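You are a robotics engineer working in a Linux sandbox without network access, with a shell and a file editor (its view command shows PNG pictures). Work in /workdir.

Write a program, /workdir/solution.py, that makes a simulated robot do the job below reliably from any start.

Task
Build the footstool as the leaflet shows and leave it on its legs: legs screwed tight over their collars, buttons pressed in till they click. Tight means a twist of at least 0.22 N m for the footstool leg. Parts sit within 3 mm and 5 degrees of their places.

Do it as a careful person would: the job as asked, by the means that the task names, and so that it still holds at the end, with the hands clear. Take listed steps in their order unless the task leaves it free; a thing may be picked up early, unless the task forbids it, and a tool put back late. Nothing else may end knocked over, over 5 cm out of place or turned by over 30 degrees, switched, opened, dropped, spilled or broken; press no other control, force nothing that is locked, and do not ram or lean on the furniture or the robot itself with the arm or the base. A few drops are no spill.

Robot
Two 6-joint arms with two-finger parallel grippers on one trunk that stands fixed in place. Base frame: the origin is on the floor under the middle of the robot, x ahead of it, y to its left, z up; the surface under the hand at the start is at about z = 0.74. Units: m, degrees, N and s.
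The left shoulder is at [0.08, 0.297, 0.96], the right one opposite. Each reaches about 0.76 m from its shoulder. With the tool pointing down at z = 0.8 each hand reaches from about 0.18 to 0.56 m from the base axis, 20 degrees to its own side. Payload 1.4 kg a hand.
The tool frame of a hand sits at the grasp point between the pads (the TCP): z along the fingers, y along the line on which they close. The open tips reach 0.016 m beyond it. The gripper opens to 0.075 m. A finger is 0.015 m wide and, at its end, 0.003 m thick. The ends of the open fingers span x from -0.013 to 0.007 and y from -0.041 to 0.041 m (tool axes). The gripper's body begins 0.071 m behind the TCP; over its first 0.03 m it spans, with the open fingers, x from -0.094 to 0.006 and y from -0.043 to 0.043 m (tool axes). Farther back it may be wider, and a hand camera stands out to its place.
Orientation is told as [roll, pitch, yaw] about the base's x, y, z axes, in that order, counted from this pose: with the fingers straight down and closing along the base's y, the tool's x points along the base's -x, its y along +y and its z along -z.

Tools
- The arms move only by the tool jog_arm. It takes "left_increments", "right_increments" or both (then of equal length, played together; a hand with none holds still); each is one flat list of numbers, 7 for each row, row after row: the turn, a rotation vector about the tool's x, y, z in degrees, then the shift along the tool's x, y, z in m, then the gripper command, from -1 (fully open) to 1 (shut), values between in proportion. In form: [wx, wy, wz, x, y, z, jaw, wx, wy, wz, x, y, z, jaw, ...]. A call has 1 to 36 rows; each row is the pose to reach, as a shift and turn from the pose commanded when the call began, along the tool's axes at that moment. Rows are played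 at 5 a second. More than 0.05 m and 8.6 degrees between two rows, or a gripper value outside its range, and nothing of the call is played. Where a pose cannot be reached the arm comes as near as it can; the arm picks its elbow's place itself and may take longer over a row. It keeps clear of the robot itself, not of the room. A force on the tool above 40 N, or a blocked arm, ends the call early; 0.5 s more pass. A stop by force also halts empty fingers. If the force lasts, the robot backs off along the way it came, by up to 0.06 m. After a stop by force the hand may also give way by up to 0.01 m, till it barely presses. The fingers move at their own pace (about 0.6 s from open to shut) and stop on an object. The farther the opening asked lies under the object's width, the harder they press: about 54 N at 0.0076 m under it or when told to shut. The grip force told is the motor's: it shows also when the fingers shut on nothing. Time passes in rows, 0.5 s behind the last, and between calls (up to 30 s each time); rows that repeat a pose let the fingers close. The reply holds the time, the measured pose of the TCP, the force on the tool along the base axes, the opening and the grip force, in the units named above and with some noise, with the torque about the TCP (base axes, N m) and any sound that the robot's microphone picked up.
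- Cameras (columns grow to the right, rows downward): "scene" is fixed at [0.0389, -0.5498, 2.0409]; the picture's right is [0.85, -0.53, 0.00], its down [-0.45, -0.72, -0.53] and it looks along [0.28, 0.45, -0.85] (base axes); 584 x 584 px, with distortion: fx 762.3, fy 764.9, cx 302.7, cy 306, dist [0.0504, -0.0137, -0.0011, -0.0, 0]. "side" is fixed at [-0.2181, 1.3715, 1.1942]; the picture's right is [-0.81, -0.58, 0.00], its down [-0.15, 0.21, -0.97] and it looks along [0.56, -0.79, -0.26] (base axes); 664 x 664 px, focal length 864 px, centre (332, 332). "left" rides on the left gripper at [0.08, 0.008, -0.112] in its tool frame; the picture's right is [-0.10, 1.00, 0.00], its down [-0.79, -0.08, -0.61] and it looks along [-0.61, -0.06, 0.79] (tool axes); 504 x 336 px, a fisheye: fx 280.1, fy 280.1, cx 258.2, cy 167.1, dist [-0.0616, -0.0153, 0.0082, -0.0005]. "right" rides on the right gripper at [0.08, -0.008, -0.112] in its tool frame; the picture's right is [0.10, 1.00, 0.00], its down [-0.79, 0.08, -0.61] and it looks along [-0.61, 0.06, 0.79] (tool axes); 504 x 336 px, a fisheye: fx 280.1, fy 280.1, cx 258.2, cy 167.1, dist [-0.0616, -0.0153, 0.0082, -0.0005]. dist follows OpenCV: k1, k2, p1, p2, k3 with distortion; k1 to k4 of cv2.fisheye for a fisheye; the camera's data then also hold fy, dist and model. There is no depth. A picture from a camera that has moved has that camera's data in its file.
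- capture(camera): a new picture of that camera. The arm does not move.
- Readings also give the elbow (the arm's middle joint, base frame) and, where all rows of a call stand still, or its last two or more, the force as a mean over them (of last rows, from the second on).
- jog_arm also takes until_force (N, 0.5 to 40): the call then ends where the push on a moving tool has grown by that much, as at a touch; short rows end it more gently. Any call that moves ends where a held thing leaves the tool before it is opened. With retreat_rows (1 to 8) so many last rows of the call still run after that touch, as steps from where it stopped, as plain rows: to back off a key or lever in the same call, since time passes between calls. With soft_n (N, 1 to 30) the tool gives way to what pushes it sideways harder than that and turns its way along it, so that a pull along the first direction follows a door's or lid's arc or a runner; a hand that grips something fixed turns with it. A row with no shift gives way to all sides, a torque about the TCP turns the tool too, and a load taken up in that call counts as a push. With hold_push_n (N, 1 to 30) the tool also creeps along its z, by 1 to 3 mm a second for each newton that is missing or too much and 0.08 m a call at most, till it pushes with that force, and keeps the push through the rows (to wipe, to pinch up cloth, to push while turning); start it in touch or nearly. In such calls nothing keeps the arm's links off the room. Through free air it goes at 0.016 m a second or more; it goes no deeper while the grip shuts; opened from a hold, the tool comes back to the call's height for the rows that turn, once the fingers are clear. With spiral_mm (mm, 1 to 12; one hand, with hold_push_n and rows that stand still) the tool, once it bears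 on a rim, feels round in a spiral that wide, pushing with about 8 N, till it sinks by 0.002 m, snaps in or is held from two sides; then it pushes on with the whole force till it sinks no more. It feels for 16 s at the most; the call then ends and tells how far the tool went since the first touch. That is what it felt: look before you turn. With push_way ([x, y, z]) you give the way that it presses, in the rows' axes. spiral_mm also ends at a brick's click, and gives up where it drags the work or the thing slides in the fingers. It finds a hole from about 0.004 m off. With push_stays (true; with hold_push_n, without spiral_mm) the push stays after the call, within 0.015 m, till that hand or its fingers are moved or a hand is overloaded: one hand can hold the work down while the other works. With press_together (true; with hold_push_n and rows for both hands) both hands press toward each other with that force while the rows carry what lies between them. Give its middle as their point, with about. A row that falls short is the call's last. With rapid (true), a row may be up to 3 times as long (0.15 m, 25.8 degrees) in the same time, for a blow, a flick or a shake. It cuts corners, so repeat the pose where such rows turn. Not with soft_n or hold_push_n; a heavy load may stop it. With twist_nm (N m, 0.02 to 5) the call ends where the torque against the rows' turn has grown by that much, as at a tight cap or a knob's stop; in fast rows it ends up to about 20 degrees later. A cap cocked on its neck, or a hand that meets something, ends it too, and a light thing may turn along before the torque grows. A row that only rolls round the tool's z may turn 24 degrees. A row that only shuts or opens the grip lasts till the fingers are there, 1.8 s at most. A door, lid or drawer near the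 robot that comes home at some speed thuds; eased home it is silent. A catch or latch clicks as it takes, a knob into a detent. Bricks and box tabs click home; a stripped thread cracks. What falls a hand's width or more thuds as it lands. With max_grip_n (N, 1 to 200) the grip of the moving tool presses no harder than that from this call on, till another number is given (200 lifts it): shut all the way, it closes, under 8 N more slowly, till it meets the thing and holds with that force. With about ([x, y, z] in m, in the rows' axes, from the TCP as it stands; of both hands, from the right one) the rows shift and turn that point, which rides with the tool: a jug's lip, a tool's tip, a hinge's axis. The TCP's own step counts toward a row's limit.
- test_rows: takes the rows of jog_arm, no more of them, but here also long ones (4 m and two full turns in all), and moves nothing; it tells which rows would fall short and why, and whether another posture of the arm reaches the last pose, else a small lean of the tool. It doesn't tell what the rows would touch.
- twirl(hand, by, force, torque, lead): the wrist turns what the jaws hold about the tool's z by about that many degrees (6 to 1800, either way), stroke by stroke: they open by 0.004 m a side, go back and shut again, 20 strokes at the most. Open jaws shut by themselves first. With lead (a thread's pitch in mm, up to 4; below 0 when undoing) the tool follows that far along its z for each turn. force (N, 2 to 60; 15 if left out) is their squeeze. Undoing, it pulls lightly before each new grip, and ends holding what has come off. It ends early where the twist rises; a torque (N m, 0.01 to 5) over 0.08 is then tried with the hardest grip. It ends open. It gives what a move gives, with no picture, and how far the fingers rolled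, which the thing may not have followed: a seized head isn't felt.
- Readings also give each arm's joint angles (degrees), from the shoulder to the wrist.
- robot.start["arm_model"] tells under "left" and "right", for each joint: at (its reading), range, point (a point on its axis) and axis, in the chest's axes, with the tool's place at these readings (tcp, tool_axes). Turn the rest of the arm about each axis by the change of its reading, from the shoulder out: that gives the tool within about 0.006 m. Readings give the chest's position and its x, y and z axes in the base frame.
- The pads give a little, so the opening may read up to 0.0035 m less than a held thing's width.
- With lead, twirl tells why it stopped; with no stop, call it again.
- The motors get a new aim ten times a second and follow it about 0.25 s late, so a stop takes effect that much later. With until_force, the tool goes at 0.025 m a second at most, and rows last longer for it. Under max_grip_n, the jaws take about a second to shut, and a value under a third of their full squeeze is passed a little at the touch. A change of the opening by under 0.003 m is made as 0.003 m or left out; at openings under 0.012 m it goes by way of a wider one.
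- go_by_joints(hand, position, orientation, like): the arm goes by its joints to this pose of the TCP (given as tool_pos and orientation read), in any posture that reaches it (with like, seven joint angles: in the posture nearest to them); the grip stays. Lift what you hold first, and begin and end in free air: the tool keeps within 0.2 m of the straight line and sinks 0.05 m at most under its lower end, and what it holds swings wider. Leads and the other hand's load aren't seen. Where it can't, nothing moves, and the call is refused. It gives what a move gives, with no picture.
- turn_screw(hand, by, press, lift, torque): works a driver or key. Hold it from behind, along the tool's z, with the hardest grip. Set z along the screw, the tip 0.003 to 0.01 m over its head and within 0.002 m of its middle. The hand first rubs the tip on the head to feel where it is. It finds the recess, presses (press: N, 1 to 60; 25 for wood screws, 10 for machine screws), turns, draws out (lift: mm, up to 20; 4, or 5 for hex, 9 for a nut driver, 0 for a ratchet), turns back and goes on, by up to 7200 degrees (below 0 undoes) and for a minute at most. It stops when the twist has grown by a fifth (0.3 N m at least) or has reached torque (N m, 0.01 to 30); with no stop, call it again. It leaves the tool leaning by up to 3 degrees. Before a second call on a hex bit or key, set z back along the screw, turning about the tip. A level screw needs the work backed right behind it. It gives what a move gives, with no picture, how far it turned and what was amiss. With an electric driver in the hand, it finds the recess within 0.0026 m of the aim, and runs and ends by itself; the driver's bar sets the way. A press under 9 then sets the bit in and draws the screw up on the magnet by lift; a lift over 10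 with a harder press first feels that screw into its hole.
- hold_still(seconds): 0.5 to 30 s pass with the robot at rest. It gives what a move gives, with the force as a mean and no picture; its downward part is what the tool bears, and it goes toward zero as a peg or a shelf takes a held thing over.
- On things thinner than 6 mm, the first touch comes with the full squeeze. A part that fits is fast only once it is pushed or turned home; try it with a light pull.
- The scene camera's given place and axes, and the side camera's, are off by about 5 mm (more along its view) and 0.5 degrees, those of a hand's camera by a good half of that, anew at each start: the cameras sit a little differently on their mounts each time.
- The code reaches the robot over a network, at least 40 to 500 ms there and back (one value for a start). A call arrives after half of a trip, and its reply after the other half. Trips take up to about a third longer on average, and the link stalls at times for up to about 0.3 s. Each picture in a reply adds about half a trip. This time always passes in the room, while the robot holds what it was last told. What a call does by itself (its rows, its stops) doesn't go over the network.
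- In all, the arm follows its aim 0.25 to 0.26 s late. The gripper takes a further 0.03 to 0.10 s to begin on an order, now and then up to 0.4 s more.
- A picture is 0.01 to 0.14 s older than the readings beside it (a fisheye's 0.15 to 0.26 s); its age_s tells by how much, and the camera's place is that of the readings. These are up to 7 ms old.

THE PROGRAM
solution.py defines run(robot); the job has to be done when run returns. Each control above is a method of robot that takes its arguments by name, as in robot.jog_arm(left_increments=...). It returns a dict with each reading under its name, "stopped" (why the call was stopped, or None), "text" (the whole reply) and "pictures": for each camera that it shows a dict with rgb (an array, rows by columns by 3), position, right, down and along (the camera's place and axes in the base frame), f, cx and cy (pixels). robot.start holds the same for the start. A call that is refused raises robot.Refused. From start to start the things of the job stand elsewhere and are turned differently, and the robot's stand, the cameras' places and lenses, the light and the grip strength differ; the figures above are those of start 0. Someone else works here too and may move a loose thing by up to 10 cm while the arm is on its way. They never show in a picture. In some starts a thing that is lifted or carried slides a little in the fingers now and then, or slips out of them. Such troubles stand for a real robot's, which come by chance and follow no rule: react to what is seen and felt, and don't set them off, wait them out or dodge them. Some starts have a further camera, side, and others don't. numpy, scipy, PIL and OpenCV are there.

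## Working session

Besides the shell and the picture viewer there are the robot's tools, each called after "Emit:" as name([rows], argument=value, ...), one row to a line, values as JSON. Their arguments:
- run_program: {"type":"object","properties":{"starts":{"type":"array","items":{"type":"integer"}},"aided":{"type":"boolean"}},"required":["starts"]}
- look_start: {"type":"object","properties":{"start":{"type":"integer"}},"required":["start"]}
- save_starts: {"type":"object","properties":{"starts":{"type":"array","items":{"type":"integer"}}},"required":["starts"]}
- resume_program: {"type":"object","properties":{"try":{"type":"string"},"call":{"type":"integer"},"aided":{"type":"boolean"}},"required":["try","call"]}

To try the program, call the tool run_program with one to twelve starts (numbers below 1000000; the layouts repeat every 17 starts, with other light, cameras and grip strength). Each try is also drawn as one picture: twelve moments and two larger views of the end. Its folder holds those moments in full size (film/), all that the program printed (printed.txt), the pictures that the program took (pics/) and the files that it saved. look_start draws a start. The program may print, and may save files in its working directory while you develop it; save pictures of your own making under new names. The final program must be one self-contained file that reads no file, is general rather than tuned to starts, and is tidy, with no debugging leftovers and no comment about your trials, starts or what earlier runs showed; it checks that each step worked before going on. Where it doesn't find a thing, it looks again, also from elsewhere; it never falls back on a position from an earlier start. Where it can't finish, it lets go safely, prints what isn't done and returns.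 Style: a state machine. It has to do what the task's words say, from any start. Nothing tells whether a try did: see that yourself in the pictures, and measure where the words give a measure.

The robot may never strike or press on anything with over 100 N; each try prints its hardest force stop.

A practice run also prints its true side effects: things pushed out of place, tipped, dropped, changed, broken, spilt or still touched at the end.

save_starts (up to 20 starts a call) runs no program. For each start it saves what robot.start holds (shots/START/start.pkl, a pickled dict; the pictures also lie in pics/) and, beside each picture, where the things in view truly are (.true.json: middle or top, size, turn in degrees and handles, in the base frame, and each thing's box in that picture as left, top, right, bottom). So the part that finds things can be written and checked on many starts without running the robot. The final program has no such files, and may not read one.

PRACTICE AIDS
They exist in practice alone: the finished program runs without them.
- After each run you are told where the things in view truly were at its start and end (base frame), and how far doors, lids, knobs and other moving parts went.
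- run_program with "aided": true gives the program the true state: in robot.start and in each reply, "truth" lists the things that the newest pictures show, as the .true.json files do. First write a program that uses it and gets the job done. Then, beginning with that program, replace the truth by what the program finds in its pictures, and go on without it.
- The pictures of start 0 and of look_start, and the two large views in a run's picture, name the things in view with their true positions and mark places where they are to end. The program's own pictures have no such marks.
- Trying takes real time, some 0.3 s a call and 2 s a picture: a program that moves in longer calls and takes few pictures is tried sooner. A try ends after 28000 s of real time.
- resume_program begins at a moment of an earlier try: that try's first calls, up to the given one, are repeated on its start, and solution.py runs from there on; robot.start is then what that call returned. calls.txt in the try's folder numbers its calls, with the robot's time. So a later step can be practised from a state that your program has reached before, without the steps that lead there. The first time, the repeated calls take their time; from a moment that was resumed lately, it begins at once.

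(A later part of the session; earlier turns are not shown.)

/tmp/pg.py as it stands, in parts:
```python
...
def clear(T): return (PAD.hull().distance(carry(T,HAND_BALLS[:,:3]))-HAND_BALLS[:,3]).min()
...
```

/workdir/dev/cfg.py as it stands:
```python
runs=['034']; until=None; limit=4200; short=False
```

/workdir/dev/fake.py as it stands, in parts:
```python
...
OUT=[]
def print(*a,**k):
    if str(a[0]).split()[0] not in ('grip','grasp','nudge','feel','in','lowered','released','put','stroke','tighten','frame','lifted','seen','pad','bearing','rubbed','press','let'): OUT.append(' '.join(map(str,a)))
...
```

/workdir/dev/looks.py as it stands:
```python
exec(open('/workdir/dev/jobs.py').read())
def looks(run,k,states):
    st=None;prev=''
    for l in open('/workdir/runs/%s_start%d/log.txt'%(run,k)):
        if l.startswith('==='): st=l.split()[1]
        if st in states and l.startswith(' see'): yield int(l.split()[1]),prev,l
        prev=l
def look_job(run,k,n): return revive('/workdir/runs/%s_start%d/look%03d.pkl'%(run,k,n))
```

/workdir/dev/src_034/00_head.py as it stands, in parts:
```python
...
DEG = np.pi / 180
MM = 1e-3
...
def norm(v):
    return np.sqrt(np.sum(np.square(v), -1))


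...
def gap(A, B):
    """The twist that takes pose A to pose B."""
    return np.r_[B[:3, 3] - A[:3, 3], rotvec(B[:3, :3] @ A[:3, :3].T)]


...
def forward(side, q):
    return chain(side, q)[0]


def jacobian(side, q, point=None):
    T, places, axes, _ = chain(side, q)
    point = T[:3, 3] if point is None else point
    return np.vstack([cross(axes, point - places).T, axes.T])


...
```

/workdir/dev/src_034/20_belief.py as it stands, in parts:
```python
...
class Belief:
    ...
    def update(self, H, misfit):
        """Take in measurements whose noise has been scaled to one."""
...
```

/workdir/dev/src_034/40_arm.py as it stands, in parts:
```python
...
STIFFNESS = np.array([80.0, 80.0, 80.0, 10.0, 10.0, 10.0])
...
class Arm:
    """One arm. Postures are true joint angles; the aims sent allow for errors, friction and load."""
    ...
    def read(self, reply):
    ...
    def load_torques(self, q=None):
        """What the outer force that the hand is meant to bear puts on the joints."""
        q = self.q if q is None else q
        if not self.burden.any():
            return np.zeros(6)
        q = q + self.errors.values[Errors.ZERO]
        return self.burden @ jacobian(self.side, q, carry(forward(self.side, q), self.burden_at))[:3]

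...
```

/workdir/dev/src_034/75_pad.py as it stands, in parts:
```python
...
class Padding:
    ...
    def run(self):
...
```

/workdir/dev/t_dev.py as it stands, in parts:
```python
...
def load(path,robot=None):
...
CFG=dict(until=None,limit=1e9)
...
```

```bash
cd /workdir/dev; cat blk.py | head -60; echo ------; cat blk2.py | head -60; cat t_dev.py | head -120
```

```text
exec(open('/workdir/dev/looks.py').read())
import re
for f in sorted(glob.glob('/workdir/runs/0[23]*/log.txt')):
    for l in open(f):
        if l.startswith('STOP') and 'blocked' in l:
            g=re.findall(r'\[([-\d\. ]+)\]',l)[-3:]
            q,a,F=[np.array(x.split(),float) for x in g]
            s='left' if 'left hand' in l else 'right'
            d=gap(forward(s,q*DEG),forward(s,a*DEG))
            print(f[14:26],re.search(r'row \d+',l)[0],'off %.0f'%(norm(d[:3])/MM),d[:3]/MM,'ang %.1f'%(norm(d[3:])/DEG),'F %.1f'%norm(F),F,a-q)
------
exec(open('/workdir/dev/jobs.py').read())
import re
out=[]
for d in sorted(glob.glob('/workdir/runs/026*')):
    st=None
    for l in open(d+'/log.txt'):
        if l.startswith('==='): st=l.split()[1]
        if l.startswith(' see') and st in('turn_over','pad','draw_near'):
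            n=int(l.split()[1]); j=load(d+'/look%03d.pkl'%n)
            for a in j.arms:
                if a.held:
                    g=gap(forward(a.side,a.q),forward(a.side,a.aim))
                    out.append((norm(g[:3])/MM,norm(g[3:])/DEG,d[-7:],n,a.held.shape.name,np.round((a.aim-a.q)/DEG,1)))
for o in sorted(out,key=lambda o:-o[0])[:14]: print('%.0f %.1f'%o[:2],*o[2:])
print(); 
for o in sorted(out,key=lambda o:-o[1])[:5]: print('%.0f %.1f'%o[:2],*o[2:])


# ---- DEV helpers
import pickle, time, glob, builtins, traceback
np.set_printoptions(precision=2,suppress=True,linewidth=190)
U6=np.repeat([MM,DEG],3)
LOG=open('log.txt','w')
def print(*a,**k):
    builtins.print(*a,file=LOG,flush=True)
class Rec:
    def __init__(s,r,n=0): s.r=r; s.n=n; s.start=r.start; s.Refused=r.Refused; s.truth=r.start.get('truth'); s.t=r.start.get('time',0)
    def __getattr__(s,n):
        def f(**k):
            s.n+=1
            x=getattr(s.r,n)(**k); s.truth=x.get('truth',s.truth); s.t=x.get('time',s.t); return x
        return f
def dump(obj,path):
    names={id(v):k for k,v in globals().items() if (isinstance(v,type) and v.__module__==__name__) or isinstance(v,(Shape,np.ndarray))}
    class P(pickle.Pickler):
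        def persistent_id(s,o): return 'ROBOT' if isinstance(o,Rec) or getattr(o,'__name__','')=='Refused' else names.get(id(o))
    with open(path,'wb') as f: P(f,4).dump(obj)
class OldMove:
    def __new__(c,*a): return Move(*a) if len(a)==6 else Move(np.inf)
def load(path,robot=None):
    class U(pickle.Unpickler):
        def persistent_load(s,k): return robot if k=='ROBOT' else OldMove if k=='Move' else globals()[k]
    Part.turned=0.0; Part.presses=0
    x=U(open(path,'rb')).load(); w=(x[0] if isinstance(x,tuple) else x).world
    w.kit={**KIT,**getattr(w,'kit',{})}; w.__dict__.setdefault('stranded',[]); w.__dict__.setdefault('unsafe',{}); [a.__dict__.setdefault('stops',[]) for a in w.arms]
    j=x[0] if isinstance(x,tuple) else x
    for k,v in dict(homes={},setbacks=0).items(): j.__dict__.setdefault(k,v)
    j.troubles=(Trouble,ValueError,robot.Refused if robot else FloatingPointError)
    return x
class Halt(Exception): pass
CFG=dict(until=None,limit=1e9)
def checkpoint(job,state):
    r=job.arms[0].robot; r.hold_still(seconds=.5); v=job.__dict__.pop('view',None)
    dump((job,state),'state_%d_%.1f.pkl'%(r.n,r.t)); job.view=v
    print('=== %s call %d t %.0f cpu %.0f'%(state,r.n,r.t,time.process_time()))
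    CFG['last']=(state,r.n,r.t)
    if state==CFG['until'] or time.time()-CFG['t0']>CFG['limit']: raise Halt
def keep_view(job,a):
    v=job.view; s,c=v.smooth,v.colours; v.smooth=v.colours=None
    dump(job,'look%03d.pkl'%a.robot.n); v.smooth,v.colours=s,c
    return a.pose
def revive(path):
    job=load(path); v=job.view; v.traces={}; v.locate(); v.smooth=cv2.GaussianBlur(np.float32(v.rgb),(0,0),0.7)
    v.colours=colour_maps(np.log(v.smooth+4),np.median(v.arm.greys[-12:],0)); return job
def log_view(job,a,before):
    v=job.view; n=a.robot.n
    print(' see',n,a.side[0],gap(before,a.pose)[:3]/MM,' '.join('%s%s:%.2f/%.0f'%('' if t.ok else '!',p.shape.name.split()[-1][:3],t.match,getattr(t,'surprise',-1)) for p,t in v.traces.items() if not t.ok or t.surprise>25 or p is a.held))
    z=2; im=cv2.resize(np.clip(v.rgb*min(2.2,200/np.percentile(v.rgb,97)),0,255).astype(np.uint8),None,fx=z,fy=z,interpolation=cv2.INTER_CUBIC)
    for p,t in v.traces.items():
        if len(t.points):
            for u in v.project(carry(p.pose,t.points)): cv2.circle(im,tuple(np.round(((u+.5)*z-.5)*16).astype(int)),10,(0,255,0) if t.ok else (255,0,0),-1,cv2.LINE_AA,4)
    cv2.imwrite('o%03d.jpg'%n,im[...,::-1],[cv2.IMWRITE_JPEG_QUALITY,90])
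def true_of(robot,name):
    return [t for t in getattr(robot,'truth',None) or [] if name in t['name']]
def true_gap(s):
    a,b=true_of(s.arm.robot,'pad'),true_of(s.arm.robot,'frame')
    return 'true %s yaw %.0f tilt %s'%((np.array(a[0]['centre'])-b[0]['centre'])*1000,wrap(a[0]['yaw']-b[0]['yaw'],180),a[0].get('tilt')) if a and b else ''
def true_button(arm):
    p=true_of(arm.robot,'pad'); bs=[b for b in true_of(arm.robot,'button') if 'rack' not in b['name'] and norm(np.subtract(b['centre'],arm.pose[:3,3]))<.075]
    if not p or not bs: return ''
    b=min(bs,key=lambda b:norm(np.subtract(b['centre'],arm.pose[:3,3]))); h=carry(pose(np.add(p[0]['centre'],.005*Z),rz(p[0]['yaw']*DEG)),PAD.holes); d=b['centre']-h
    return 'TRUE %s tilt %s'%(np.round(d[norm(d).argmin()]*1000),b['tilt'])
def shortcut():
    # no collars, one stroke a leg
    SEATS[COLLAR]=SEATS[COLLAR][:0]
    up=[shifted(s,-0.0038*Z) for s in SEATS[LEG]]
    STOOL.__init__('stool',FRAME,[(LEG,s) for s in up]); FOOTSTOOL.__init__('footstool',PAD,[(sh,inv(SEATS[PAD][0])@T) for sh,T in STOOL.pieces])
    old=Screwing.stroke
    def stroke(s):
        old(s); s.leg.fast=s.leg.turned>190*DEG
    Screwing.stroke=stroke
def begin(robot):
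    CFG['t0']=time.time(); exec(open('/workdir/dev/cfg.py').read(),CFG)
    if CFG.get('short'): shortcut()
    if not robot.start.get('time'): return Job(Rec(robot)),'survey'
    F=[f for r in CFG['runs'] for f in glob.glob('/workdir/runs/%s*/state_*.pkl'%r)]
    F=[f for f in F if abs(float(f[:-4].split('_')[-1])-robot.start['time'])<3]
    def off(f): return abs(float(f[:-4].split('_')[-1])-robot.start['time'])*.001+sum(norm(np.subtract(a.reply[a.side+'_tool_pos'],robot.start[a.side+'_tool_pos'])) for a in load(f)[0].arms)
    f=min(F,key=off); builtins.print('resumed',f,'%.4f'%off(f))
    return load(f,Rec(robot,int(f.split('_')[-2])))
def run(robot):
    job,state=begin(robot)
    try: globals().get('experiment',lambda j,s:j.run(s))(job,state)
    except Halt: pass
    except Exception: print(traceback.format_exc()); builtins.print(traceback.format_exc()[-600:])
    builtins.print('ended',CFG.get('last'),'t',job.arms[0].robot.t,'real %.0f cpu %.0f'%(time.time()-CFG['t0'],time.process_time()))
```

```bash
cd /workdir/dev; sed -i 's/0\[23\]\*/03[1-9]*/' blk.py; python blk.py 2>&1 | cut -c1-200 | sed -e 's/  */ /g'; sed -n 800,803p ../runs/034_start38/calls.txt | cut -c1-400; ls ../runs/034_start38 | grep -v -e '^o[0-9]' -e '^look' -e '^state' | head; cd ../runs; grep -ah -A1 "eased" 034*/log.txt | grep -av "^--" | awk '/eased/{if(p)print p, "ok"; p=$0; next} {if(p){print p, ($1=="STOP"?"STOP":"ok")}; p=""}' | sed -e 's/[][]/ /g' | sort -k2 -n | awk '{printf "%s/%s/%s:%s  ", int($2),int($3),int($4),$5}'
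```

```text
031_start34/ row 6 off 96 [-55.03 2.67 -79.19] ang 17.6 F 1.7 [-1. -0.7 1.2] [-0.39 3.83 3.24 10.54 -0.56 0.46]
031_start34/ row 5 off 147 [ -94.93 7.89 -111.79] ang 28.0 F 1.8 [1.1 0.5 1.3] [-0.32 5.53 4.92 17.61 -1.04 0.52]
031_start34/ row 5 off 147 [ -94.68 9.12 -112. ] ang 27.9 F 1.9 [0.2 0.4 1.8] [-0.19 5.4 5.12 17.36 -1.01 0.33]
031_start34/ row 6 off 147 [ -95.14 9.51 -111.33] ang 27.9 F 1.6 [-0.1 -0.2 1.6] [-0.22 5.19 5.17 17.51 -0.78 0.32]
031_start34/ row 5 off 146 [ -93.77 10.75 -110.83] ang 27.7 F 2.1 [ 0.6 -0.4 2. ] [-0.08 5.4 5.02 17.29 -0.69 0.33]
031_start34/ row 5 off 146 [ -93.85 9.21 -111.68] ang 27.5 F 2.4 [-0.6 0.2 2.3] [-0.16 5.34 5.36 16.83 -0.95 0.34]
031_start34/ row 5 off 146 [ -93.73 9.65 -111.8 ] ang 27.8 F 2.9 [ 0.3 -0.3 2.9] [-0.05 5.56 4.98 17.22 -1.07 0.27]
031_start34/ row 5 off 145 [ -93.23 8.83 -111.05] ang 27.3 F 0.8 [-0.3 -0.4 0.6] [-0.15 5.31 5.46 16.53 -1.03 0.33]
031_start34/ row 5 off 143 [ -92.7 7.52 -109.27] ang 27.1 F 2.2 [ 0.7 -0.1 2.1] [-0.22 5.22 5.27 16.63 -1.29 0.33]
031_start42/ row 30 off 126 [ 9.63 -14.34 125.25] ang 26.2 F 7.8 [ 0.9 -0.7 -7.7] [ 0.35 -3.62 -3.87 -19.93 -6.67 4.45]
031_start42/ row 6 off 120 [ 15.57 -17.71 117.64] ang 22.1 F 2.9 [-1.8 -0.7 -2.1] [ 0.18 -4.79 -5.31 -12.49 -7.2 3.87]
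031_start42/ row 30 off 149 [ 15.17 -16.73 147. ] ang 30.0 F 8.7 [ 0.2 -0.5 -8.7] [ 0.4 -4.28 -4.72 -22.04 -6.8 4.51]
031_start42/ row 6 off 131 [ 19.05 -21.16 127.46] ang 23.8 F 4.0 [-2.2 0. -3.3] [ -0.16 -5.06 -5.81 -13.2 -6.6 3.75]
031_start42/ row 30 off 129 [ 56.5 -5.64 116.29] ang 25.4 F 8.2 [ 0.8 -0.1 -8.2] [ 0.22 -5.98 -3.61 -14.05 3.52 -4.63]
031_start42/ row 6 off 110 [47.98 -5.94 99.05] ang 20.8 F 16.5 [-7. 4.2 14.3] [-0.11 -6.05 -4.55 -8.89 3.73 -3.17]
031_start42/ row 30 off 110 [49.66 -4.44 97.71] ang 21.4 F 6.7 [-0.9 0.3 -6.6] [ 0.12 -5.33 -3.31 -11.32 3.65 -3.88]
031_start42/ row 10 off 116 [ 53.5 -20.09 101.19] ang 22.5 F 7.5 [ 0.1 0.3 -7.5] [ 0.21 -6.12 -5.16 -9.88 -2.21 3.4 ]
031_start42/ row 30 off 99 [45.96 -0.67 87.92] ang 19.6 F 6.9 [-0.3 -0.8 -6.8] [ 0.2 -5.26 -2.88 -10.08 4.29 -3.7 ]
034_start38/ row 30 off 113 [ 23.81 2.47 110.07] ang 23.9 F 7.0 [ 0.3 -1. -6.9] [ -0.07 -2.82 -3.57 -18.19 6.16 -4.19]
034_start38/ row 30 off 110 [ 20.56 2.01 108.14] ang 23.5 F 7.0 [ 0.7 0.3 -7. ] [ -0.3 -3.66 -3.13 -17.36 5.85 -3.82]
034_start44/ row 5 off 88 [ 0.73 0.82 88.48] ang 14.0 F 0.9 [-0.7 0.5 -0.4] [-0.13 -4.49 -3.35 -8.51 1.24 -3.21]
034_start44/ row 12 off 131 [ -2.39 7.53 130.53] ang 18.1 F 3.7 [-0.2 -0.9 -3.6] [ 0.33 -6.84 -4.98 -7.23 1.71 -1.78]
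034_start44/ row 6 off 117 [ 1.89 0.48 116.63] ang 15.2 F 3.8 [-0.9 -0.2 -3.7] [-0.66 -6.43 -4.3 -5.59 3.09 -2.28]
034_start44/ row 10 off 113 [ -2.9 10.01 112.36] ang 17.7 F 2.7 [-0.6 -0.9 -2.5] [ 0.33 -5.38 -3.08 -10.62 2.76 -2.81]
034_start45/ row 5 off 104 [-64.48 22.74 -77.77] ang 20.2 F 1.7 [-0.1 0.3 1.7] [-0.26 4.2 3.7 12.3 -0.8 -0.02]
034_start47/ row 30 off 142 [ 28.53 -7.82 138.51] ang 28.4 F 8.6 [ 0.2 0.4 -8.6] [ 0.18 -3.19 -4.48 -20.92 3.61 -4.78]
034_start48/ row 9 off 107 [-51.64 35.75 -87.21] ang 19.7 F 1.5 [-0.4 -0.2 1.4] [ 0.41 4.32 3.51 11.76 2.03 -0.66]
034_start48/ row 10 off 148 [ -80.37 50.66 -113.98] ang 27.4 F 2.9 [ 1.6 -0.4 2.4] [ 0.67 5.37 6.19 15.83 1.73 -0.67]
034_start48/ row 13 off 125 [-61.66 41.92 -99.91] ang 23.3 F 0.9 [ 0.3 -0.4 0.8] [ 0.67 5.59 3.19 14.47 1.73 -0.45]
034_start48/ row 9 off 109 [-51.27 35.97 -89.05] ang 19.0 F 2.8 [ 0.4 -0.1 2.8] [ 0.67 4.04 5.02 9.85 1.4 -0.32]
034_start57/ row 4 off 129 [ -1.54 -10.05 129. ] ang 20.5 F 3.7 [-1.2 0.7 -3.4] [-0.37 -7.6 -4.44 -9.72 -3.65 2.27]
034_start59/ row 30 off 96 [10.26 15.06 94.5 ] ang 20.6 F 6.9 [ 0. -0.1 -6.9] [ -0.35 -4.83 -2.55 -12.84 10.18 -3.61]
034_start59/ row 30 off 123 [ 18.05 3.22 122.04] ang 26.7 F 7.7 [ 0.9 -1.2 -7.6] [ -0.33 -3.86 -3.82 -19.79 6.53 -3.81]
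034_start59/ row 6 off 124 [ 34.02 -0.65 119.35] ang 24.7 F 9.1 [-1. -0.9 -9. ] [ 0.17 -4.59 -6.04 -13.99 8.22 -4.49]
034_start59/ row 30 off 119 [ 19.4 2.62 117.4 ] ang 24.6 F 7.8 [ 0.7 -0.2 -7.8] [ -0.42 -4.16 -3.31 -17.59 5.97 -3.99]
034_start59/ row 6 off 122 [ 36.94 -0.37 116.78] ang 23.8 F 7.8 [-0.9 0.1 -7.7] [ 0.07 -4.55 -5.77 -13.05 7.66 -4.6 ]
034_start59/ row 30 off 116 [ 36.39 -1.69 109.81] ang 24.4 F 8.5 [ 0.7 -0.1 -8.5] [ -0.36 -4.26 -3.92 -16.24 6.04 -2.84]
034_start59/ row 30 off 98 [16.59 9.3 95.89] ang 21.3 F 6.2 [-0.4 -0.6 -6.2] [ -0.19 -3.79 -3.04 -15.57 8.15 -5.22]
034_start59/ row 30 off 110 [ 14.92 7.73 108.21] ang 22.7 F 6.9 [ 1.2 0.1 -6.8] [ -0.11 -4.03 -3.26 -16.39 6. -4.19]
034_start59/ row 5 off 83 [ 43.06 -11.36 69.81] ang 15.6 F 1.4 [ 0.9 -1. -0.2] [ 0.16 -3.99 -3.32 -7.4 2.86 -2.56]
800 1332.0 s jog_arm
801 1333.1 s hold_still
802 1333.2 s capture
803 1335.3 s jog_arm
calls.txt
film
film.png
log.txt
pics
printed.txt
solution.py
-21/1/0:-0.04  -5/0/0:-0.04  -5/1/0:0.06  -5/-1/0:0.65  -4/1/0:0.31  -4/-4/0:0.  -4/0/0:-0.45  -4/0/0:-2.01  -4/0/0:-0.08  -4/-1/0:0.  -3/-2/0:0.32  -3/-4/0:-0.06  -3/0/0:-0.06  -2/2/0:0.06  -2/-1/0:-0.05  -2/0/0:0.  -2/-2/0:-0.02  -1/0/0:0.59  -1/0/0:0.02  -1/-2/0:0.01  -1/0/0:-0.29  -1/2/0:-0.03  -1/-1/0:-0.29  -1/0/0:0.05  -1/-1/0:0.06  -1/-1/0:0.01  -1/0/0:0.  -1/3/0:0.  -1/0/0:-0.68  -1/0/0:-0.35  -1/0/0:0.03  -1/0/0:0.02  -1/0/0:0.02  -1/-1/0:0.44  -1/0/0:0.15  -1/0/0:-0.07  -1/1/0:-0.18  -1/0/0:0.01  0/0/0:0.02  0/-2/0:-0.03  0/0/0:-0.74  0/0/0:0.03  0/0/0:-0.41  0/0/0:-0.27  0/0/0:0.87  0/0/0:0.2  0/1/0:-0.  0/-3/0:0.  0/3/0:-0.22  0/0/0:-0.04  0/0/0:0.05  0/-2/1:0.12  0/0/0:0.29  0/2/0:0.  0/0/0:-0.05  0/0/0:0.  0/0/0:-0.19  0/0/0:-0.05  0/0/0:-0.03  0/1/0:0.17  0/-1/0:-0.18  0/0/0:-0.  0/0/0:0.49  0/-2/0:-0.01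  0/0/0:-0.28  0/0/0:0.13  0/-1/0:-0.02  0/0/0:0.38  0/2/0:-0.  0/0/0:0.  0/0/0:0.01  0/0/0:-0.36  0/0/0:0.23  0/2/0:-0.67  0/3/0:-0.01  0/0/0:-0.1  0/0/0:-0.  0/0/0:-0.  0/0/0:-0.14  0/0/0:0.2  0/0/0:-0.05  0/0/0:0.  0/0/0:-0.4  0/0/0:-0.07  0/0/0:-0.  0/-1/0:-0.18  0/0/0:-0.06  0/0/0:-0.  0/-4/0:0.13  0/0/0:0.14  0/0/0:-0.  0/0/0:-0.47  0/0/0:-0.  0/0/0:-0.  0/0/0:-0.13  0/0/0:-0.  0/0/0:-0.19  0/0/0:0.14  0/0/0:-0.08  0/0/0:0.01  0/0/0:0.01  0/0/0:-0.07  0/0/0:0.08  0/0/0:-0.13  0/0/0:-0.01  0/0/0:0.08  0/0/0:-0.1  0/0/0:-0.07  0/0/0:0.08  0/0/0:0.01  0/0/0:-0.  0/0/0:0.06  0/0/0:-0.07  0/-3/0:-0.01  0/0/0:-0.26  0/0/0:0.03  0/0/0:0.03  0/0/0:0.38  0/1/0:-0.  0/2/0:-0.01  0/4/0:-0.02  0/0/0:0.11  0/0/0:0.02  0/0/0:-0.12  0/0/0:0.06  0/0/0:0.  0/0/0:0.  0/0/0:0.02  0/0/0:0.06  0/0/0:0.12  0/0/0:0.34  0/0/0:0.01  0/11/0:0.02  0/0/0:0.16  0/0/0:0.1  0/0/0:-0.01  0/0/0:-0.09  0/0/0:-0.41  0/0/0:-0.61  0/0/0:-0.03  0/0/0:-0.04  0/0/0:-0.18  0/0/0:-0.01  0/1/0:0.02  0/0/0:0.06  0/0/0:-0.14  0/0/0:0.15  0/0/0:-0.07  0/0/0:-0.02  0/0/0:-0.05  0/0/0:0.07  0/-3/0:0.  0/0/0:-0.06  0/0/0:-0.06  0/0/0:-0.09  0/5/0:0.74  0/0/0:-0.01  0/0/0:-0.  0/0/0:-0.8  0/0/0:0.17  0/0/0:-0.07  0/0/0:-0.24  0/0/0:-0.18  0/0/0:0.14  0/0/0:0.04  0/0/0:-0.04  0/0/0:-0.01  0/0/0:-0.05  0/0/0:-0.09  0/1/0:-0.02  0/0/0:0.17  0/0/0:-0.21  0/0/0:0.22  0/0/0:-0.02  0/0/0:-0.16  0/0/0:-0.05  0/0/0:0.08  0/0/0:-0.22  0/0/0:-0.09  0/0/0:-0.28  0/0/0:0.05  0/0/0:0.1  0/0/0:-0.14  0/0/0:0.04  0/0/0:0.03  0/0/0:0.31  0/0/0:0.05  0/0/0:0.01  0/0/0:-0.25  0/-1/0:-0.17  0/0/0:0.  0/0/0:-0.05  0/0/0:0.12  0/1/0:-0.  0/0/0:-0.37  0/0/0:-0.  0/0/0:0.02  0/0/0:0.02  0/0/0:0.08  0/0/0:0.44  0/0/0:-0.15  0/0/0:0.09  0/0/0:-0.08  0/0/0:0.05  0/0/0:-0.88  0/-1/0:-0.44  0/0/0:-0.01  0/0/0:-0.11  0/0/0:-0.15  0/0/0:-0.  0/0/0:-0.08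  0/0/0:-0.13  0/0/0:-0.01  0/0/0:-0.1  0/0/0:0.02  0/0/0:-0.06  0/0/1:0.28  0/0/0:0.47  0/0/0:-0.05  0/0/0:0.18  0/0/0:-0.1  0/0/0:0.24  0/0/0:0.03  0/0/0:-0.07  0/0/0:-0.4  0/0/0:0.03  0/0/0:-0.01  0/0/0:0.08  0/0/0:-0.  0/0/0:0.14  0/0/0:-0.03  0/0/0:0.09  0/1/0:-0.11  0/0/0:0.41  0/0/0:-0.1  0/-4/0:0.32  0/0/0:-0.01  0/0/0:0.01  0/0/0:-0.24  0/-1/0:-1.29  0/0/0:-0.01  0/0/0:0.08  0/0/0:-0.18  0/0/0:0.17  0/0/0:0.  0/0/0:0.07  0/0/0:-0.04  0/0/0:-0.09  0/0/0:0.11  0/0/0:-0.02  0/0/0:-0.08  0/0/0:0.  0/0/0:-0.03  0/0/0:-0.03  0/0/0:-0.  0/-1/0:-0.02  0/2/0:0.14  0/-4/0:-0.05  0/0/0:-0.  0/-2/0:0.01  0/0/0:0.01  0/0/0:-0.2  0/0/0:0.09  0/0/0:-0.18  0/0/0:0.01  0/0/0:0.02  0/0/0:-0.39  0/0/0:0.03  0/0/0:0.11  0/0/0:0.12  0/1/0:-0.03  0/0/0:-0.15  0/-3/0:-0.  0/0/0:-0.01  0/0/0:-0.01  0/-1/0:-0.14  0/0/0:-0.05  0/3/0:0.01  0/0/0:-0.02  0/0/0:-0.01  0/0/0:0.02  0/1/0:-0.03  0/0/0:-0.12  0/-1/0:0.01  0/0/0:-0.11  0/0/0:-0.05  0/-1/0:0.01  0/0/0:-0.04  0/0/0:0.09  1/0/0:0.01  1/1/0:-0.06  1/1/0:-0.07  1/-5/0:0.83  1/0/0:-0.04  1/0/0:-0.01  1/0/0:-0.49  1/1/0:0.51  1/2/0:-0.1  1/1/0:-0.05  1/-2/0:-0.13  1/1/0:-0.04  1/-3/0:-0.35  1/2/0:-0.09  1/-4/0:0.72  2/0/0:-0.09  2/-4/0:0.46  2/0/0:0.17  2/2/0:-0.06  2/1/0:-0.13  2/1/0:-0.02  3/1/0:-0.02  3/-1/0:0.01  4/0/0:-0.08  4/-2/0:1.11  4/-1/0:0.84  4/0/0:0.36  4/2/0:-0.88  4/-1/0:-0.  5/-2/0:-0.85  7/4/0:-0.4  7/2/0:0.3  46/37/-9:ok  46/38/-8:ok  46/71/-47:ok  46/57/-58:ok  47/52/-47:ok  47/48/-57:ok  47/48/-3:ok  48/41/-15:ok  48/41/-13:ok  48/45/-2:ok  48/39/-18:ok  48/65/-37:ok  48/47/-3:ok  49/37/-22:ok  49/41/-16:ok  49/38/-20:ok  49/60/-1:ok  49/46/-1:ok  49/41/-15:ok  49/182/-110:ok  50/84/8:ok  51/69/-48:ok  51/61/-16:ok  51/37/-70:ok  51/77/-91:ok  52/70/-2:ok  52/39/-43:ok  52/65/3:ok  52/64/1:ok  54/90/-107:ok  54/44/-16:ok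  56/69/-16:ok  56/50/-28:ok  59/53/-40:ok  60/39/24:ok  61/74/-19:ok  62/60/16:ok  62/60/16:ok  63/61/19:ok  64/42/9:ok  65/83/-5:ok  66/58/-35:ok  66/38/-7:ok  66/40/-16:ok  71/39/-17:ok  71/73/-79:ok  72/92/0:ok  74/47/8:ok  74/79/-16:ok  75/70/30:ok  75/70/30:ok  76/74/33:ok  77/77/-21:ok  77/70/-69:ok  79/51/-34:ok  79/49/-19:STOP  80/71/8:ok  80/41/-1:STOP  81/41/-10:ok  82/42/13:ok  83/72/3:ok  87/79/-4:STOP  87/41/4:ok  88/56/21:ok  91/72/7:STOP  94/95/2:ok  95/63/3:STOP  95/64/21:ok  95/49/-13:STOP  96/64/4:STOP  96/57/18:STOP  97/63/-2:ok  99/75/12:STOP  99/62/8:ok  99/130/41:ok  104/72/4:ok  113/86/25:STOP  116/120/68:ok  126/102/55:ok  140/52/4:STOP  186/166/39:STOP  262/121/73:STOP  298/229/101:STOP  
```

```bash
cd /workdir/dev; cat from_state.py; echo -----; cat fake.py; echo -----; cat x_block.py; grep -a "=== turn_over" ../runs/034*/log.txt | awk '{split($1,a,"/"); if(a[3]!=p){printf "\n%s ",a[3]}; p=a[3]; printf "%s ", $4}'
```

```text
# dry run from a saved state: from_state.py RUN UNTIL k:call...
import sys; args=sys.argv[1:]
exec(open('/workdir/dev/fake.py').read().split("if __name__")[0])
def checkpoint(job,state):
    CFG['n']+=1
    if state==args[1] or CFG['n']>12: raise Halt
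for a in args[2:]:
    k,n=a.split(':'); builtins.print(a)
    j,st=load(glob.glob('/workdir/runs/%s_start%s/state_%s_*'%(args[0],k,n))[0]); CFG.update(t=0,ex=[],h=[],n=0,w=.03); OUT.clear()
    for a in j.arms: a.robot=types.SimpleNamespace(Refused=FloatingPointError)
    try: j.run(st)
    except Halt: pass
    builtins.print('\n'.join(OUT))
-----
# kinematic dry run of the whole job
exec(open('/workdir/dev/jobs.py').read())
import types
OUT=[]
def print(*a,**k):
    if str(a[0]).split()[0] not in ('grip','grasp','nudge','feel','in','lowered','released','put','stroke','tighten','frame','lifted','seen','pad','bearing','rubbed','press','let'): OUT.append(' '.join(map(str,a)))
def checkpoint(job,state):
    if state!=CFG.get('st'): OUT.append('== %s cpu %.0f t %.0f'%(state,time.process_time()-CFG['c0'],CFG['t']))
    if state!=CFG.get('st') and state in ('turn_over','slats','pad','buttons'):
        v=job.__dict__.pop('view',None); dump(job,'/workdir/dev/jobs/%d_%s.pkl'%(CFG['k'],state)); job.view=v
    CFG['st']=state
    CFG['n']=CFG.get('n',0)*(state==CFG.get('s0'))+1; CFG['s0']=state
    if state==CFG['until'] or CFG['n']>(5 if state=='turn_over' else 22): raise Halt
def follow(s,postures,rest=2,jaw=None,burden=None,free=True,**o):
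    if burden is not None: s.burden=burden
    for _ in range(3): s.q=s.q+postures[-1]-s.posture
    if jaw is not None: s.opening=s.jaw=np.ravel(jaw)[-1]
    s.reply['stopped']=None; CFG['t']+=.2*(len(postures)+rest)+.8
def grip(s,o,**k): s.jaw=o; s.opening=o or CFG['w']; CFG['t']+=1.8
Arm.follow,Arm.grip=follow,grip; Arm.clicked=lambda s:True
def look(s,arm,*w): s.view=types.SimpleNamespace(seen=dict.fromkeys(s.world.parts,1),missed=set()); CFG['t']+=.5; return True
Scout.look=look
_pick=Handler.pick
def pick(s,m):
    CFG['w']=m.width
    if m.stop is not None: CFG['ex'].append((m.part.shape,m.stop,(0,0,255) if abs(m.stop[2,2])<.5 else (0,160,0) if m.stop[2,2]>0 else (255,0,255)))
    if m.part.shape is PAD: CFG['h'].append((m.part.pose@m.grasp.open,(255,0,0))); CFG['ex'].append((PAD,m.part.pose,(255,0,0)))
    _pick(s,m)
Handler.pick=pick
def stroke(s): s.sweep(s.first); s.sweep(s.last); CFG['t']+=9.5*1500*DEG/(s.first-s.last); s.leg.fast=True
Screwing.stroke=stroke
def dry(k,until=None,prep=None,begin='clear_bench'):
    CFG['k']=k; j=job_of(k) if begin=='clear_bench' else load('/workdir/dev/jobs/%d_%s.pkl'%(k,begin)); OUT.clear(); CFG.update(until=until,c0=time.process_time(),t=0,ex=[],h=[],st=None)
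    for a in j.arms: a.robot=types.SimpleNamespace(Refused=FloatingPointError); a.reply={a.side+'_grip_force':0}
    if prep: prep(j)
    j0=job_of(k) if begin=='clear_bench' else load('/workdir/dev/jobs/%d_%s.pkl'%(k,begin))
    try: j.run(begin)
    except Halt: pass
    CFG['until']=None; checkpoint(j,'end')
    return j,plan_view(j0,CFG['ex'],CFG['h'],z=260)
if __name__=='__main__':
    from multiprocessing import Pool
    def one(k):
        try: im=dry(k,os.environ.get('UNTIL'),None,os.environ.get('BEGIN','clear_bench'))[1]
        except Exception: OUT.append(traceback.format_exc()); im=plan_view(job_of(k),z=260)
        open('/tmp/dry%d.txt'%k,'w').write('\n'.join(OUT)+'\n'); return im
    ks=[int(a) for a in sys.argv[1:]] or range(17)
    with __import__('multiprocessing').get_context('fork').Pool(2) as p: sheet(p.map(one,ks,1),5)
-----

def experiment(job,state):
    a=job.arms[1]
    def report(tag):
        g=gap(forward(a.side,a.q),forward(a.side,a.aim)); builtins.print('%.0f/%.1f F%.0f'%(norm(g[:3])/MM,norm(g[3:])/DEG,norm(a.force)),end='; ')
    def press(T,F,rows,**o):
        try: a.follow([a.reach(T)]*rows,burden=F*Z,free=False,**o); report(F); return True
        except Trouble as e:
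            g=gap(forward(a.side,a.q),forward(a.side,LAST[0])); builtins.print('BLOCK' if 'blocked' in str(e) else e,F,'%.0f/%.1f'%(norm(g[:3])/MM,norm(g[3:])/DEG),str(e)[33:43],(LAST[0]-a.q)/DEG,a.q/DEG); return False
    LAST=[0]; old=Arm.lose_step
    def ls(s): LAST[0]=s.aim.copy(); old(s)
    Arm.lose_step=ls
    for p,pitch in (([.72,.475,TABLE+.012],-52),([.42,.62,TABLE+.07],-60),([.4,.58,TABLE+.074],0)):
        d=p-ROOT['left']; T=pose(p,rz(np.arctan2(d[1],d[0]))@ry(pitch*DEG)@rz(np.pi/2*bool(pitch)))
        if a.room(a.reach(T))<0: builtins.print('no',p,a.reach(T)/DEG); continue
        for mode,o in (('steps',{}),('once',dict(rest=0)),('rapid',dict(rapid=True))):
            builtins.print('\n',pitch,mode)
            a.burden=np.zeros(3)
            try: a.swing(a.reach(shifted(T,.08*Z)),jaw=0.); a.glide(shifted(T,-.006*Z),free=False); T1=a.pose
            except Trouble as e: builtins.print(str(e)[:90]); continue
            for F in np.arange(4,31,1.5 if pitch else 3):
                if not press(T1,F,5 if mode=='once' else 2,**o): break
                if mode=='once': a.follow([a.reach(T1)]*2,burden=0*Z,free=False,rest=0)
        a.burden=np.zeros(3); a.swing(a.reach(shifted(T,.2*Z-.1*unit(d)*(p[0]>.7))))

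034_start35 772 801 830 
034_start38 805 835 848 882 932 963 
034_start41 1097 1125 1156 
034_start44 829 858 871 930 959 
034_start45 816 846 877 
034_start47 833 853 912 927 974 979 1013 1018 1055 
034_start48 813 847 879 909 
034_start53 754 786 815 845 
034_start56 722 752 783 812 
034_start57 707 722 756 786 787 788 789 790 791 
034_start59 988 1021 1034 1069 1106 1159 1173 1207 1241 1291 1321 1333 1373 
034_start63 910 944 975 
```

```bash
cd /workdir/dev; cat > toff.py <<'E'
import sys; args=sys.argv[1:]
exec(open('/workdir/dev/fake.py').read().split("if __name__")[0])
def checkpoint(job,state):
    CFG['n']+=1
    if CFG['n']>1: raise Halt
_f=Arm.follow
def follow(s,postures,rest=2,jaw=None,burden=None,free=True,**o):
    if burden is not None: s.burden=burden
    if s.burden[2]<-6:
        offs=[]
        for p in postures:
            J=jacobian(s.side,p); d=J@(s.load_torques(p)/STIFFNESS); offs.append(norm(d[:3])/MM)
        offs=np.array(offs)
        OUT.append('n%d '%len(offs)+(' '.join('%.0f'%o+'|'*(i%9==8) for i,o in enumerate(offs[2::3])) if len(offs)>12 else '')+' end %.0f;'%offs[-1])
    _f(s,postures,rest,jaw,burden,free,**o)
Arm.follow=follow
def one(a):
    k,n=a.split(':')
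    j,st=load(glob.glob('/workdir/runs/%s_start%s/state_%s_*'%(args[0],k,n))[0]); CFG.update(t=0,ex=[],h=[],n=0,w=.03); OUT.clear()
    for r in j.arms: r.robot=types.SimpleNamespace(Refused=FloatingPointError)
    try: j.run(st)
    except Halt: pass
    return a+' '+' '.join(o for o in OUT if o[0]=='n')
with __import__('multiprocessing').get_context('fork').Pool(2) as p:
    for l in p.imap(one,args[1:]): builtins.print(l)
E
time python toff.py 034 35:772 35:801 38:805 38:848 41:1097 41:1125 44:829 44:858 45:816 45:846 47:833 48:813 48:847 48:879 53:754 53:786 53:815 56:722 56:752 56:783 59:988 59:1021 63:910 63:944
```

```text
35:772 n5  end 23; n8  end 30; n42 29 27 26 25 27 32 37 41 43| 43 42 40 45 50 end 50; n3  end 49; n5  end 49; n2  end 49;
35:801 n5  end 33; n8  end 40; n34 52 66 81 96 109 120 126 119 105| 86 66 end 64; n3  end 63; n5  end 62; n2  end 61;
38:805 n5  end 23; n8  end 29; n38 29 29 30 32 36 40 43 45 45| 44 42 43 end 43; n3  end 43; n5  end 42; n2  end 42;
38:848 n2  end 80; n28 74 65 54 41 29 23 26 31 36| end 37; n3  end 37; n5  end 38; n2  end 38; n5  end 32; n8  end 39; n37 36 34 43 55 66 76 83 86 85| 78 69 59 end 57; n3  end 56; n5  end 56; n2  end 55;
41:1097 n5  end 28; n8  end 35; n40 36 40 45 51 56 61 64 65 65| 64 61 60 59 end 59; n3  end 58; n5  end 58; n2  end 57;
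41:1125 n5  end 39; n8  end 47; n38 42 38 36 46 56 64 69 70 73| 79 84 87 end 88; n3  end 87; n5  end 87; n2  end 86;
44:829 n5  end 23; n8  end 30; n40 29 34 41 49 56 59 61 61 59| 57 53 51 51 end 51; n3  end 51; n5  end 50; n2  end 50;
44:858 n5  end 66; n8  end 83; n55 78 74 81 86 89 90 89 87 83| 78 73 70 71 73 74 76 78 80| end 80; n3  end 81; n5  end 82; n2  end 83;
45:816 n5  end 26; n8  end 33; n46 34 36 37 38 38 38 39 40 40| 41 42 43 44 47 50 end 51; n3  end 50; n5  end 50; n2  end 49;
45:846 n5  end 40; n8  end 49; n36 61 76 90 104 116 126 133 126 112| 93 73 59 end 59; n3  end 58; n5  end 57; n2  end 57;
47:833 n5  end 22; n8  end 28; n33 29 33 39 47 55 63 69 71 70| 65 59 end 59; n3  end 59; n5  end 58; n2  end 58;
48:813 n5  end 23; n8  end 30; n40 32 36 40 44 47 50 52 53 54| 54 54 58 66 end 68; n3  end 67; n5  end 67; n2  end 67;
48:847 n5  end 41; n8  end 52; n58 48 46 56 65 72 76 77 77 75| 72 68 67 68 69 70 71 72 73| 74 end 74; n3  end 75; n5  end 76; n2  end 76;
48:879 n5  end 50; n8  end 61; n9  end 68; n3  end 69; n5  end 70; n2  end 70;
53:754 n5  end 24; n8  end 30; n38 31 33 34 36 37 41 45 48 49| 49 49 56 end 59; n3  end 58; n5  end 58; n2  end 58;
53:786 n5  end 37; n8  end 44; n45 40 36 32 40 49 58 66 72 76| 77 80 86 90 93 95 end 95; n3  end 94; n5  end 94; n2  end 93;
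53:815 n5  end 65; n8  end 80; n39 76 71 67 62 58 54 52 52 51| 51 52 53 54 end 54; n3  end 54; n5  end 54; n2  end 54;
56:722 n5  end 22; n8  end 28; n37 27 27 27 31 38 44 50 53 54| 53 51 48 end 48; n3  end 47; n5  end 47; n2  end 46;
56:752 n5  end 36; n8  end 44; n36 52 60 70 81 91 97 99 96 89| 79 68 59 end 59; n3  end 58; n5  end 57; n2  end 57;
56:783 n5  end 46; n8  end 57; n10  end 59; n3  end 60; n5  end 60; n2  end 60;
59:988 n5  end 26; n8  end 34; n33 31 29 29 32 36 41 44 46 49| 49 48 end 48; n3  end 48; n5  end 47; n2  end 47;
59:1021 n5  end 22; n8  end 27; n36 24 22 28 38 48 57 63 66 66| 64 61 57 end 57; n3  end 56; n5  end 55; n2  end 55;
63:910 n5  end 23; n8  end 29; n40 30 33 35 38 39 41 42 43 43| 42 41 44 50 end 51; n3  end 50; n5  end 50; n2  end 50;
63:944 n5  end 36; n8  end 44; n53 51 60 70 83 95 106 113 117 116| 110 101 89 75 68 66 64 61 end 60; n3  end 59; n5  end 58; n2  end 58;
real	1m54.283s
user	3m39.942s
sys	0m3.139s
```

```bash
cd /workdir/runs; for k in 35 38 41 44 45 47 48 53 56 57 59 63; do awk -v k=$k '/^===/{st=$2; c=$4} /^  eased/{if(p)print p,"ok"; p=""; s=$0; gsub(/[][]/," ",s); split(s,a," "); if(a[2]>72 && st=="turn_over") p=k":"c" "int(a[2])"/"int(a[3])"/"int(a[4]); next} {if(p){print p, ($1=="STOP"?"STOP":"ok:"$1)}; p=""}' 034_start$k/log.txt; done | tr '\n' ';'; echo; cd ../dev; cat > blk2.py <<'E'
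exec(open('/workdir/dev/jobs.py').read())
out=[]
for d in sorted(glob.glob('/workdir/runs/03[14]*')):
    st=None
    for l in open(d+'/log.txt'):
        if l.startswith('==='): st=l.split()[1]
        if l.startswith(' see') and st in('turn_over',):
            n=int(l.split()[1]); j=load(d+'/look%03d.pkl'%n)
            for a in j.arms:
                if a.held:
                    g=gap(forward(a.side,a.q),forward(a.side,a.aim))
                    out.append((norm(g[:3])/MM,norm(g[3:])/DEG,d[-11:],n,np.round((a.aim-a.q)/DEG,1),np.round(a.q/DEG),a.force,a.torque))
for o in sorted(out,key=lambda o:-o[0])[:8]+sorted(out,key=lambda o:-o[1])[:3]: builtins.print('%.0f %.1f'%o[:2],*o[2:])
E
python blk2.py | sed -e 's/  */ /g'
```

```text
38:835 95/49/-13 STOP;38:848 95/63/3 STOP;38:882 80/71/8 ok:see;41:1097 99/62/8 ok:see;41:1125 74/47/8 ok:see;44:871 96/57/18 STOP;45:846 95/64/21 ok:see;47:912 113/86/25 STOP;47:927 83/72/3 ok:see;53:754 82/42/13 ok:see;53:786 87/41/4 ok;53:786 88/56/21 ok:see;53:786 76/74/33 ok;53:786 75/70/30 ok;53:786 75/70/30 ok:put;59:1021 80/41/-1 STOP;59:1034 96/64/4 STOP;59:1069 99/75/12 STOP;59:1159 87/79/-4 STOP;59:1173 79/49/-19 STOP;59:1207 91/72/7 STOP;
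89 9.7 031_start46 967 [ -1.6 -1.7 -11.4 3.8 -2.3 1.5] [ -8. 26. 4. -63. -3. -5.] [ -0.4 -0.2 -11.8] [ 0.87 -0.22 0.02]
89 18.2 034_start53 827 [-0. -5. -4. -7.7 -0.7 -2.5] [ 0. 18. 9. -52. -32. -47.] [ -1.2 0.3 -13. ] [-0.45 0.63 0.01]
87 17.1 034_start53 801 [ 0.1 -3.1 -2.7 -13. 3.3 -3.9] [ -19. 15. 38. -120. 34. -72.] [ 1.2 -2.4 -8.7] [-0.38 0.64 0.07]
85 16.9 034_start44 941 [-0.3 -4.7 -4. -7. -1.8 2.5] [ -6. 6. 23. -60. 21. 31.] [ -0.7 1. -12.9] [0.68 0.37 0.06]
84 15.3 031_start42 1324 [ 0.1 -5. -4.3 -5.3 -2.8 1.7] [-12. 12. 13. -56. 13. 32.] [ 0.2 0.7 -13.7] [0.64 0.19 0.04]
81 14.5 031_start40 740 [ 0.3 -5. -1.9 -8.7 -3.7 2. ] [ -41. 41. 5. -112. -51. 79.] [ 4.7 -4.2 -11.3] [-0.3 0.22 0.05]
78 13.6 034_start59 1273 [ 0.1 -4.7 -3.9 -4.9 1.3 0.1] [-17. 6. 17. -63. 11. 12.] [ 1. -0.7 -13. ] [ 0.09 -0.08 -0.04]
77 13.5 034_start59 1239 [ 0. -4.7 -3.8 -5. 1.2 0.2] [-17. 5. 17. -62. 12. 12.] [ 0. -0.2 -12.3] [ 0.07 -0.08 0.02]
89 18.2 034_start53 827 [-0. -5. -4. -7.7 -0.7 -2.5] [ 0. 18. 9. -52. -32. -47.] [ -1.2 0.3 -13. ] [-0.45 0.63 0.01]
87 17.1 034_start53 801 [ 0.1 -3.1 -2.7 -13. 3.3 -3.9] [ -19. 15. 38. -120. 34. -72.] [ 1.2 -2.4 -8.7] [-0.38 0.64 0.07]
85 16.9 034_start44 941 [-0.3 -4.7 -4. -7. -1.8 2.5] [ -6. 6. 23. -60. 21. 31.] [ -0.7 1. -12.9] [0.68 0.37 0.06]
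```

```bash
cd /workdir/runs; for f in $(grep -al BLOCK */printed.txt); do echo $f; cut -c1-700 $f | sed -e 's/  */ /g'; done | head -50
```

```text
027_start0/printed.txt

 0.6 -30 steps
4.0 48/6.8; 5.5 59/8.4; 7.0 69/10.1; 8.5 79/11.6; 10.0 89/13.4; 11.5 81/13.0; 13.0 110/16.8; 14.5 106/15.8; 16.0 111/17.9; 17.5 125/19.2; BLOCK 19.0 131/20.7 in row 5 (

 0.6 -30 once
4.0 49/7.0; 5.5 58/8.6; 7.0 70/10.4; 8.5 81/12.2; 10.0 77/12.1; 11.5 87/13.7; 13.0 96/14.8; 14.5 120/18.5; 16.0 117/18.3; BLOCK 17.5 148/23.0 in row 6 (

 0.6 -68 steps
^^^^^^^^^^^^^^^^^^^^^^^^^^^^^^^^^^^^^^^^^^^^^^^^^^^^
 File "solution.py", line 1498, in follow
 self.send(aims + aims[-1:] * rest, [*jaws] + [jaws[-1]] * rest, **options)
 ~~~~~~~~~^^^^^^^^^^^^^^^^^^^^^^^^^^^^^^^^^^^^^^^^^^^^^^^^^^^^^^^^^^^^^^^^^
 File "solution.py", line 1468, in send
 raise Trouble(f"the {self.side} arm was stopped: {self.reply['stopped'] or 'out of reach'}")
<run_path>.Trouble: the right arm was stopped: stopped in row 9 (right hand): the force on the tool passed its limit at 44 N (the readings are from after the stop); the commanded pose is now the measured one

ended None t 69.5 real 63 cpu 1
029_start0/printed.txt

 -52 steps
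BLOCK 4.0 84/11.2 in row 4 [ 0.29 3.55 2.08 5.37 1.75 -2.1 ] [ 19.51 74.06 -35.05 -100.22 -6.11 90.61]

 -52 once
71/9.6 F7; 78/10.3 F7; 79/10.7 F7; BLOCK 8.5 111/15.9 in row 6 [-0.28 4.7 2.41 8.74 1.4 0.28] [ 19.44 74.56 -34.89 -95.69 -3.7 87.39]

 -52 rapid
69/9.4 F7; 80/11.2 F9; BLOCK 7.0 101/13.9 in row 4 [-0.19 4.53 1.86 6.66 2.5 -4.9 ] [ 19.42 73.33 -34.39 -95.69 -4.6 93.52]

 -60 steps
33/6.1 F5; 29/6.4 F2; 53/10.3 F4; 54/11.1 F4; 68/13.6 F7; 81/16.2 F8; BLOCK 13.0 100/19.6 in row 4 [ 0.04 3.07 1.6 14.81 3.01 -1.83] [ 49.43 40.61 43.11 -141.8 -6.32 85.41]

 -60 once
45/8.2 F6; 58/10.7 F4; 73/13.5 F8; 87/15.9 F10; 99/18.4 F13; BLOCK 11.5 119/22.3 in row 6 [-0.07 4.69 2.32 15.14 2.92 -2.64] [ 49.22 40.99 43.89 -143.7 -6.5 85.29]

 -60 rapid
40/7.4 F7; 38/8.0 F5; 63/12.2 F6; 76/14.6 F6; BLOCK 10.0 94/18.0 in row 4 [-0.13 2.13 2.79 13. 2.5 -1.65] [ 49.21 41. 43.39 -143.2 -5.8 85.69]

 0 steps
25/1.7 F10; 28/0.6 F11; 38/1.0 F13; 51/2.7 F18; 54/1.2 F19; 69/3.5 F25; 78/3.9 F26; 86/4.5 F29; 88/3.0 F30; 
 0 once
21/0.8 F6; 29/1.3 F8; 37/1.6 F11; 46/2.2 F15; 51/1.7 F16; 60/2.1 F20; 73/3.8 F24; 77/2.6 F26; 85/3.0 F29; 
 0 rapid
22/1.3 F8; 30/1.7 F10; 40/2.2 F14; 49/2.7 F15; 57/2.9 F19; 64/3.2 F21; 75/3.8 F26; 84/4.2 F28; 89/4.2 F30; 
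numpy/linalg/_linalg.py:2431: RuntimeWarning: invalid value encountered in det
 r = _umath_linalg.det(a, signature=signature)
rm/_rotation.pyx", line 1159, in scipy.spatial.transform._rotation.Rotation.from_matrix
 u, s, vh = gufunc(a, signature=signature)
 ~~~~~~^^^^^^^^^^^^^^^^^^^^^^^^
```

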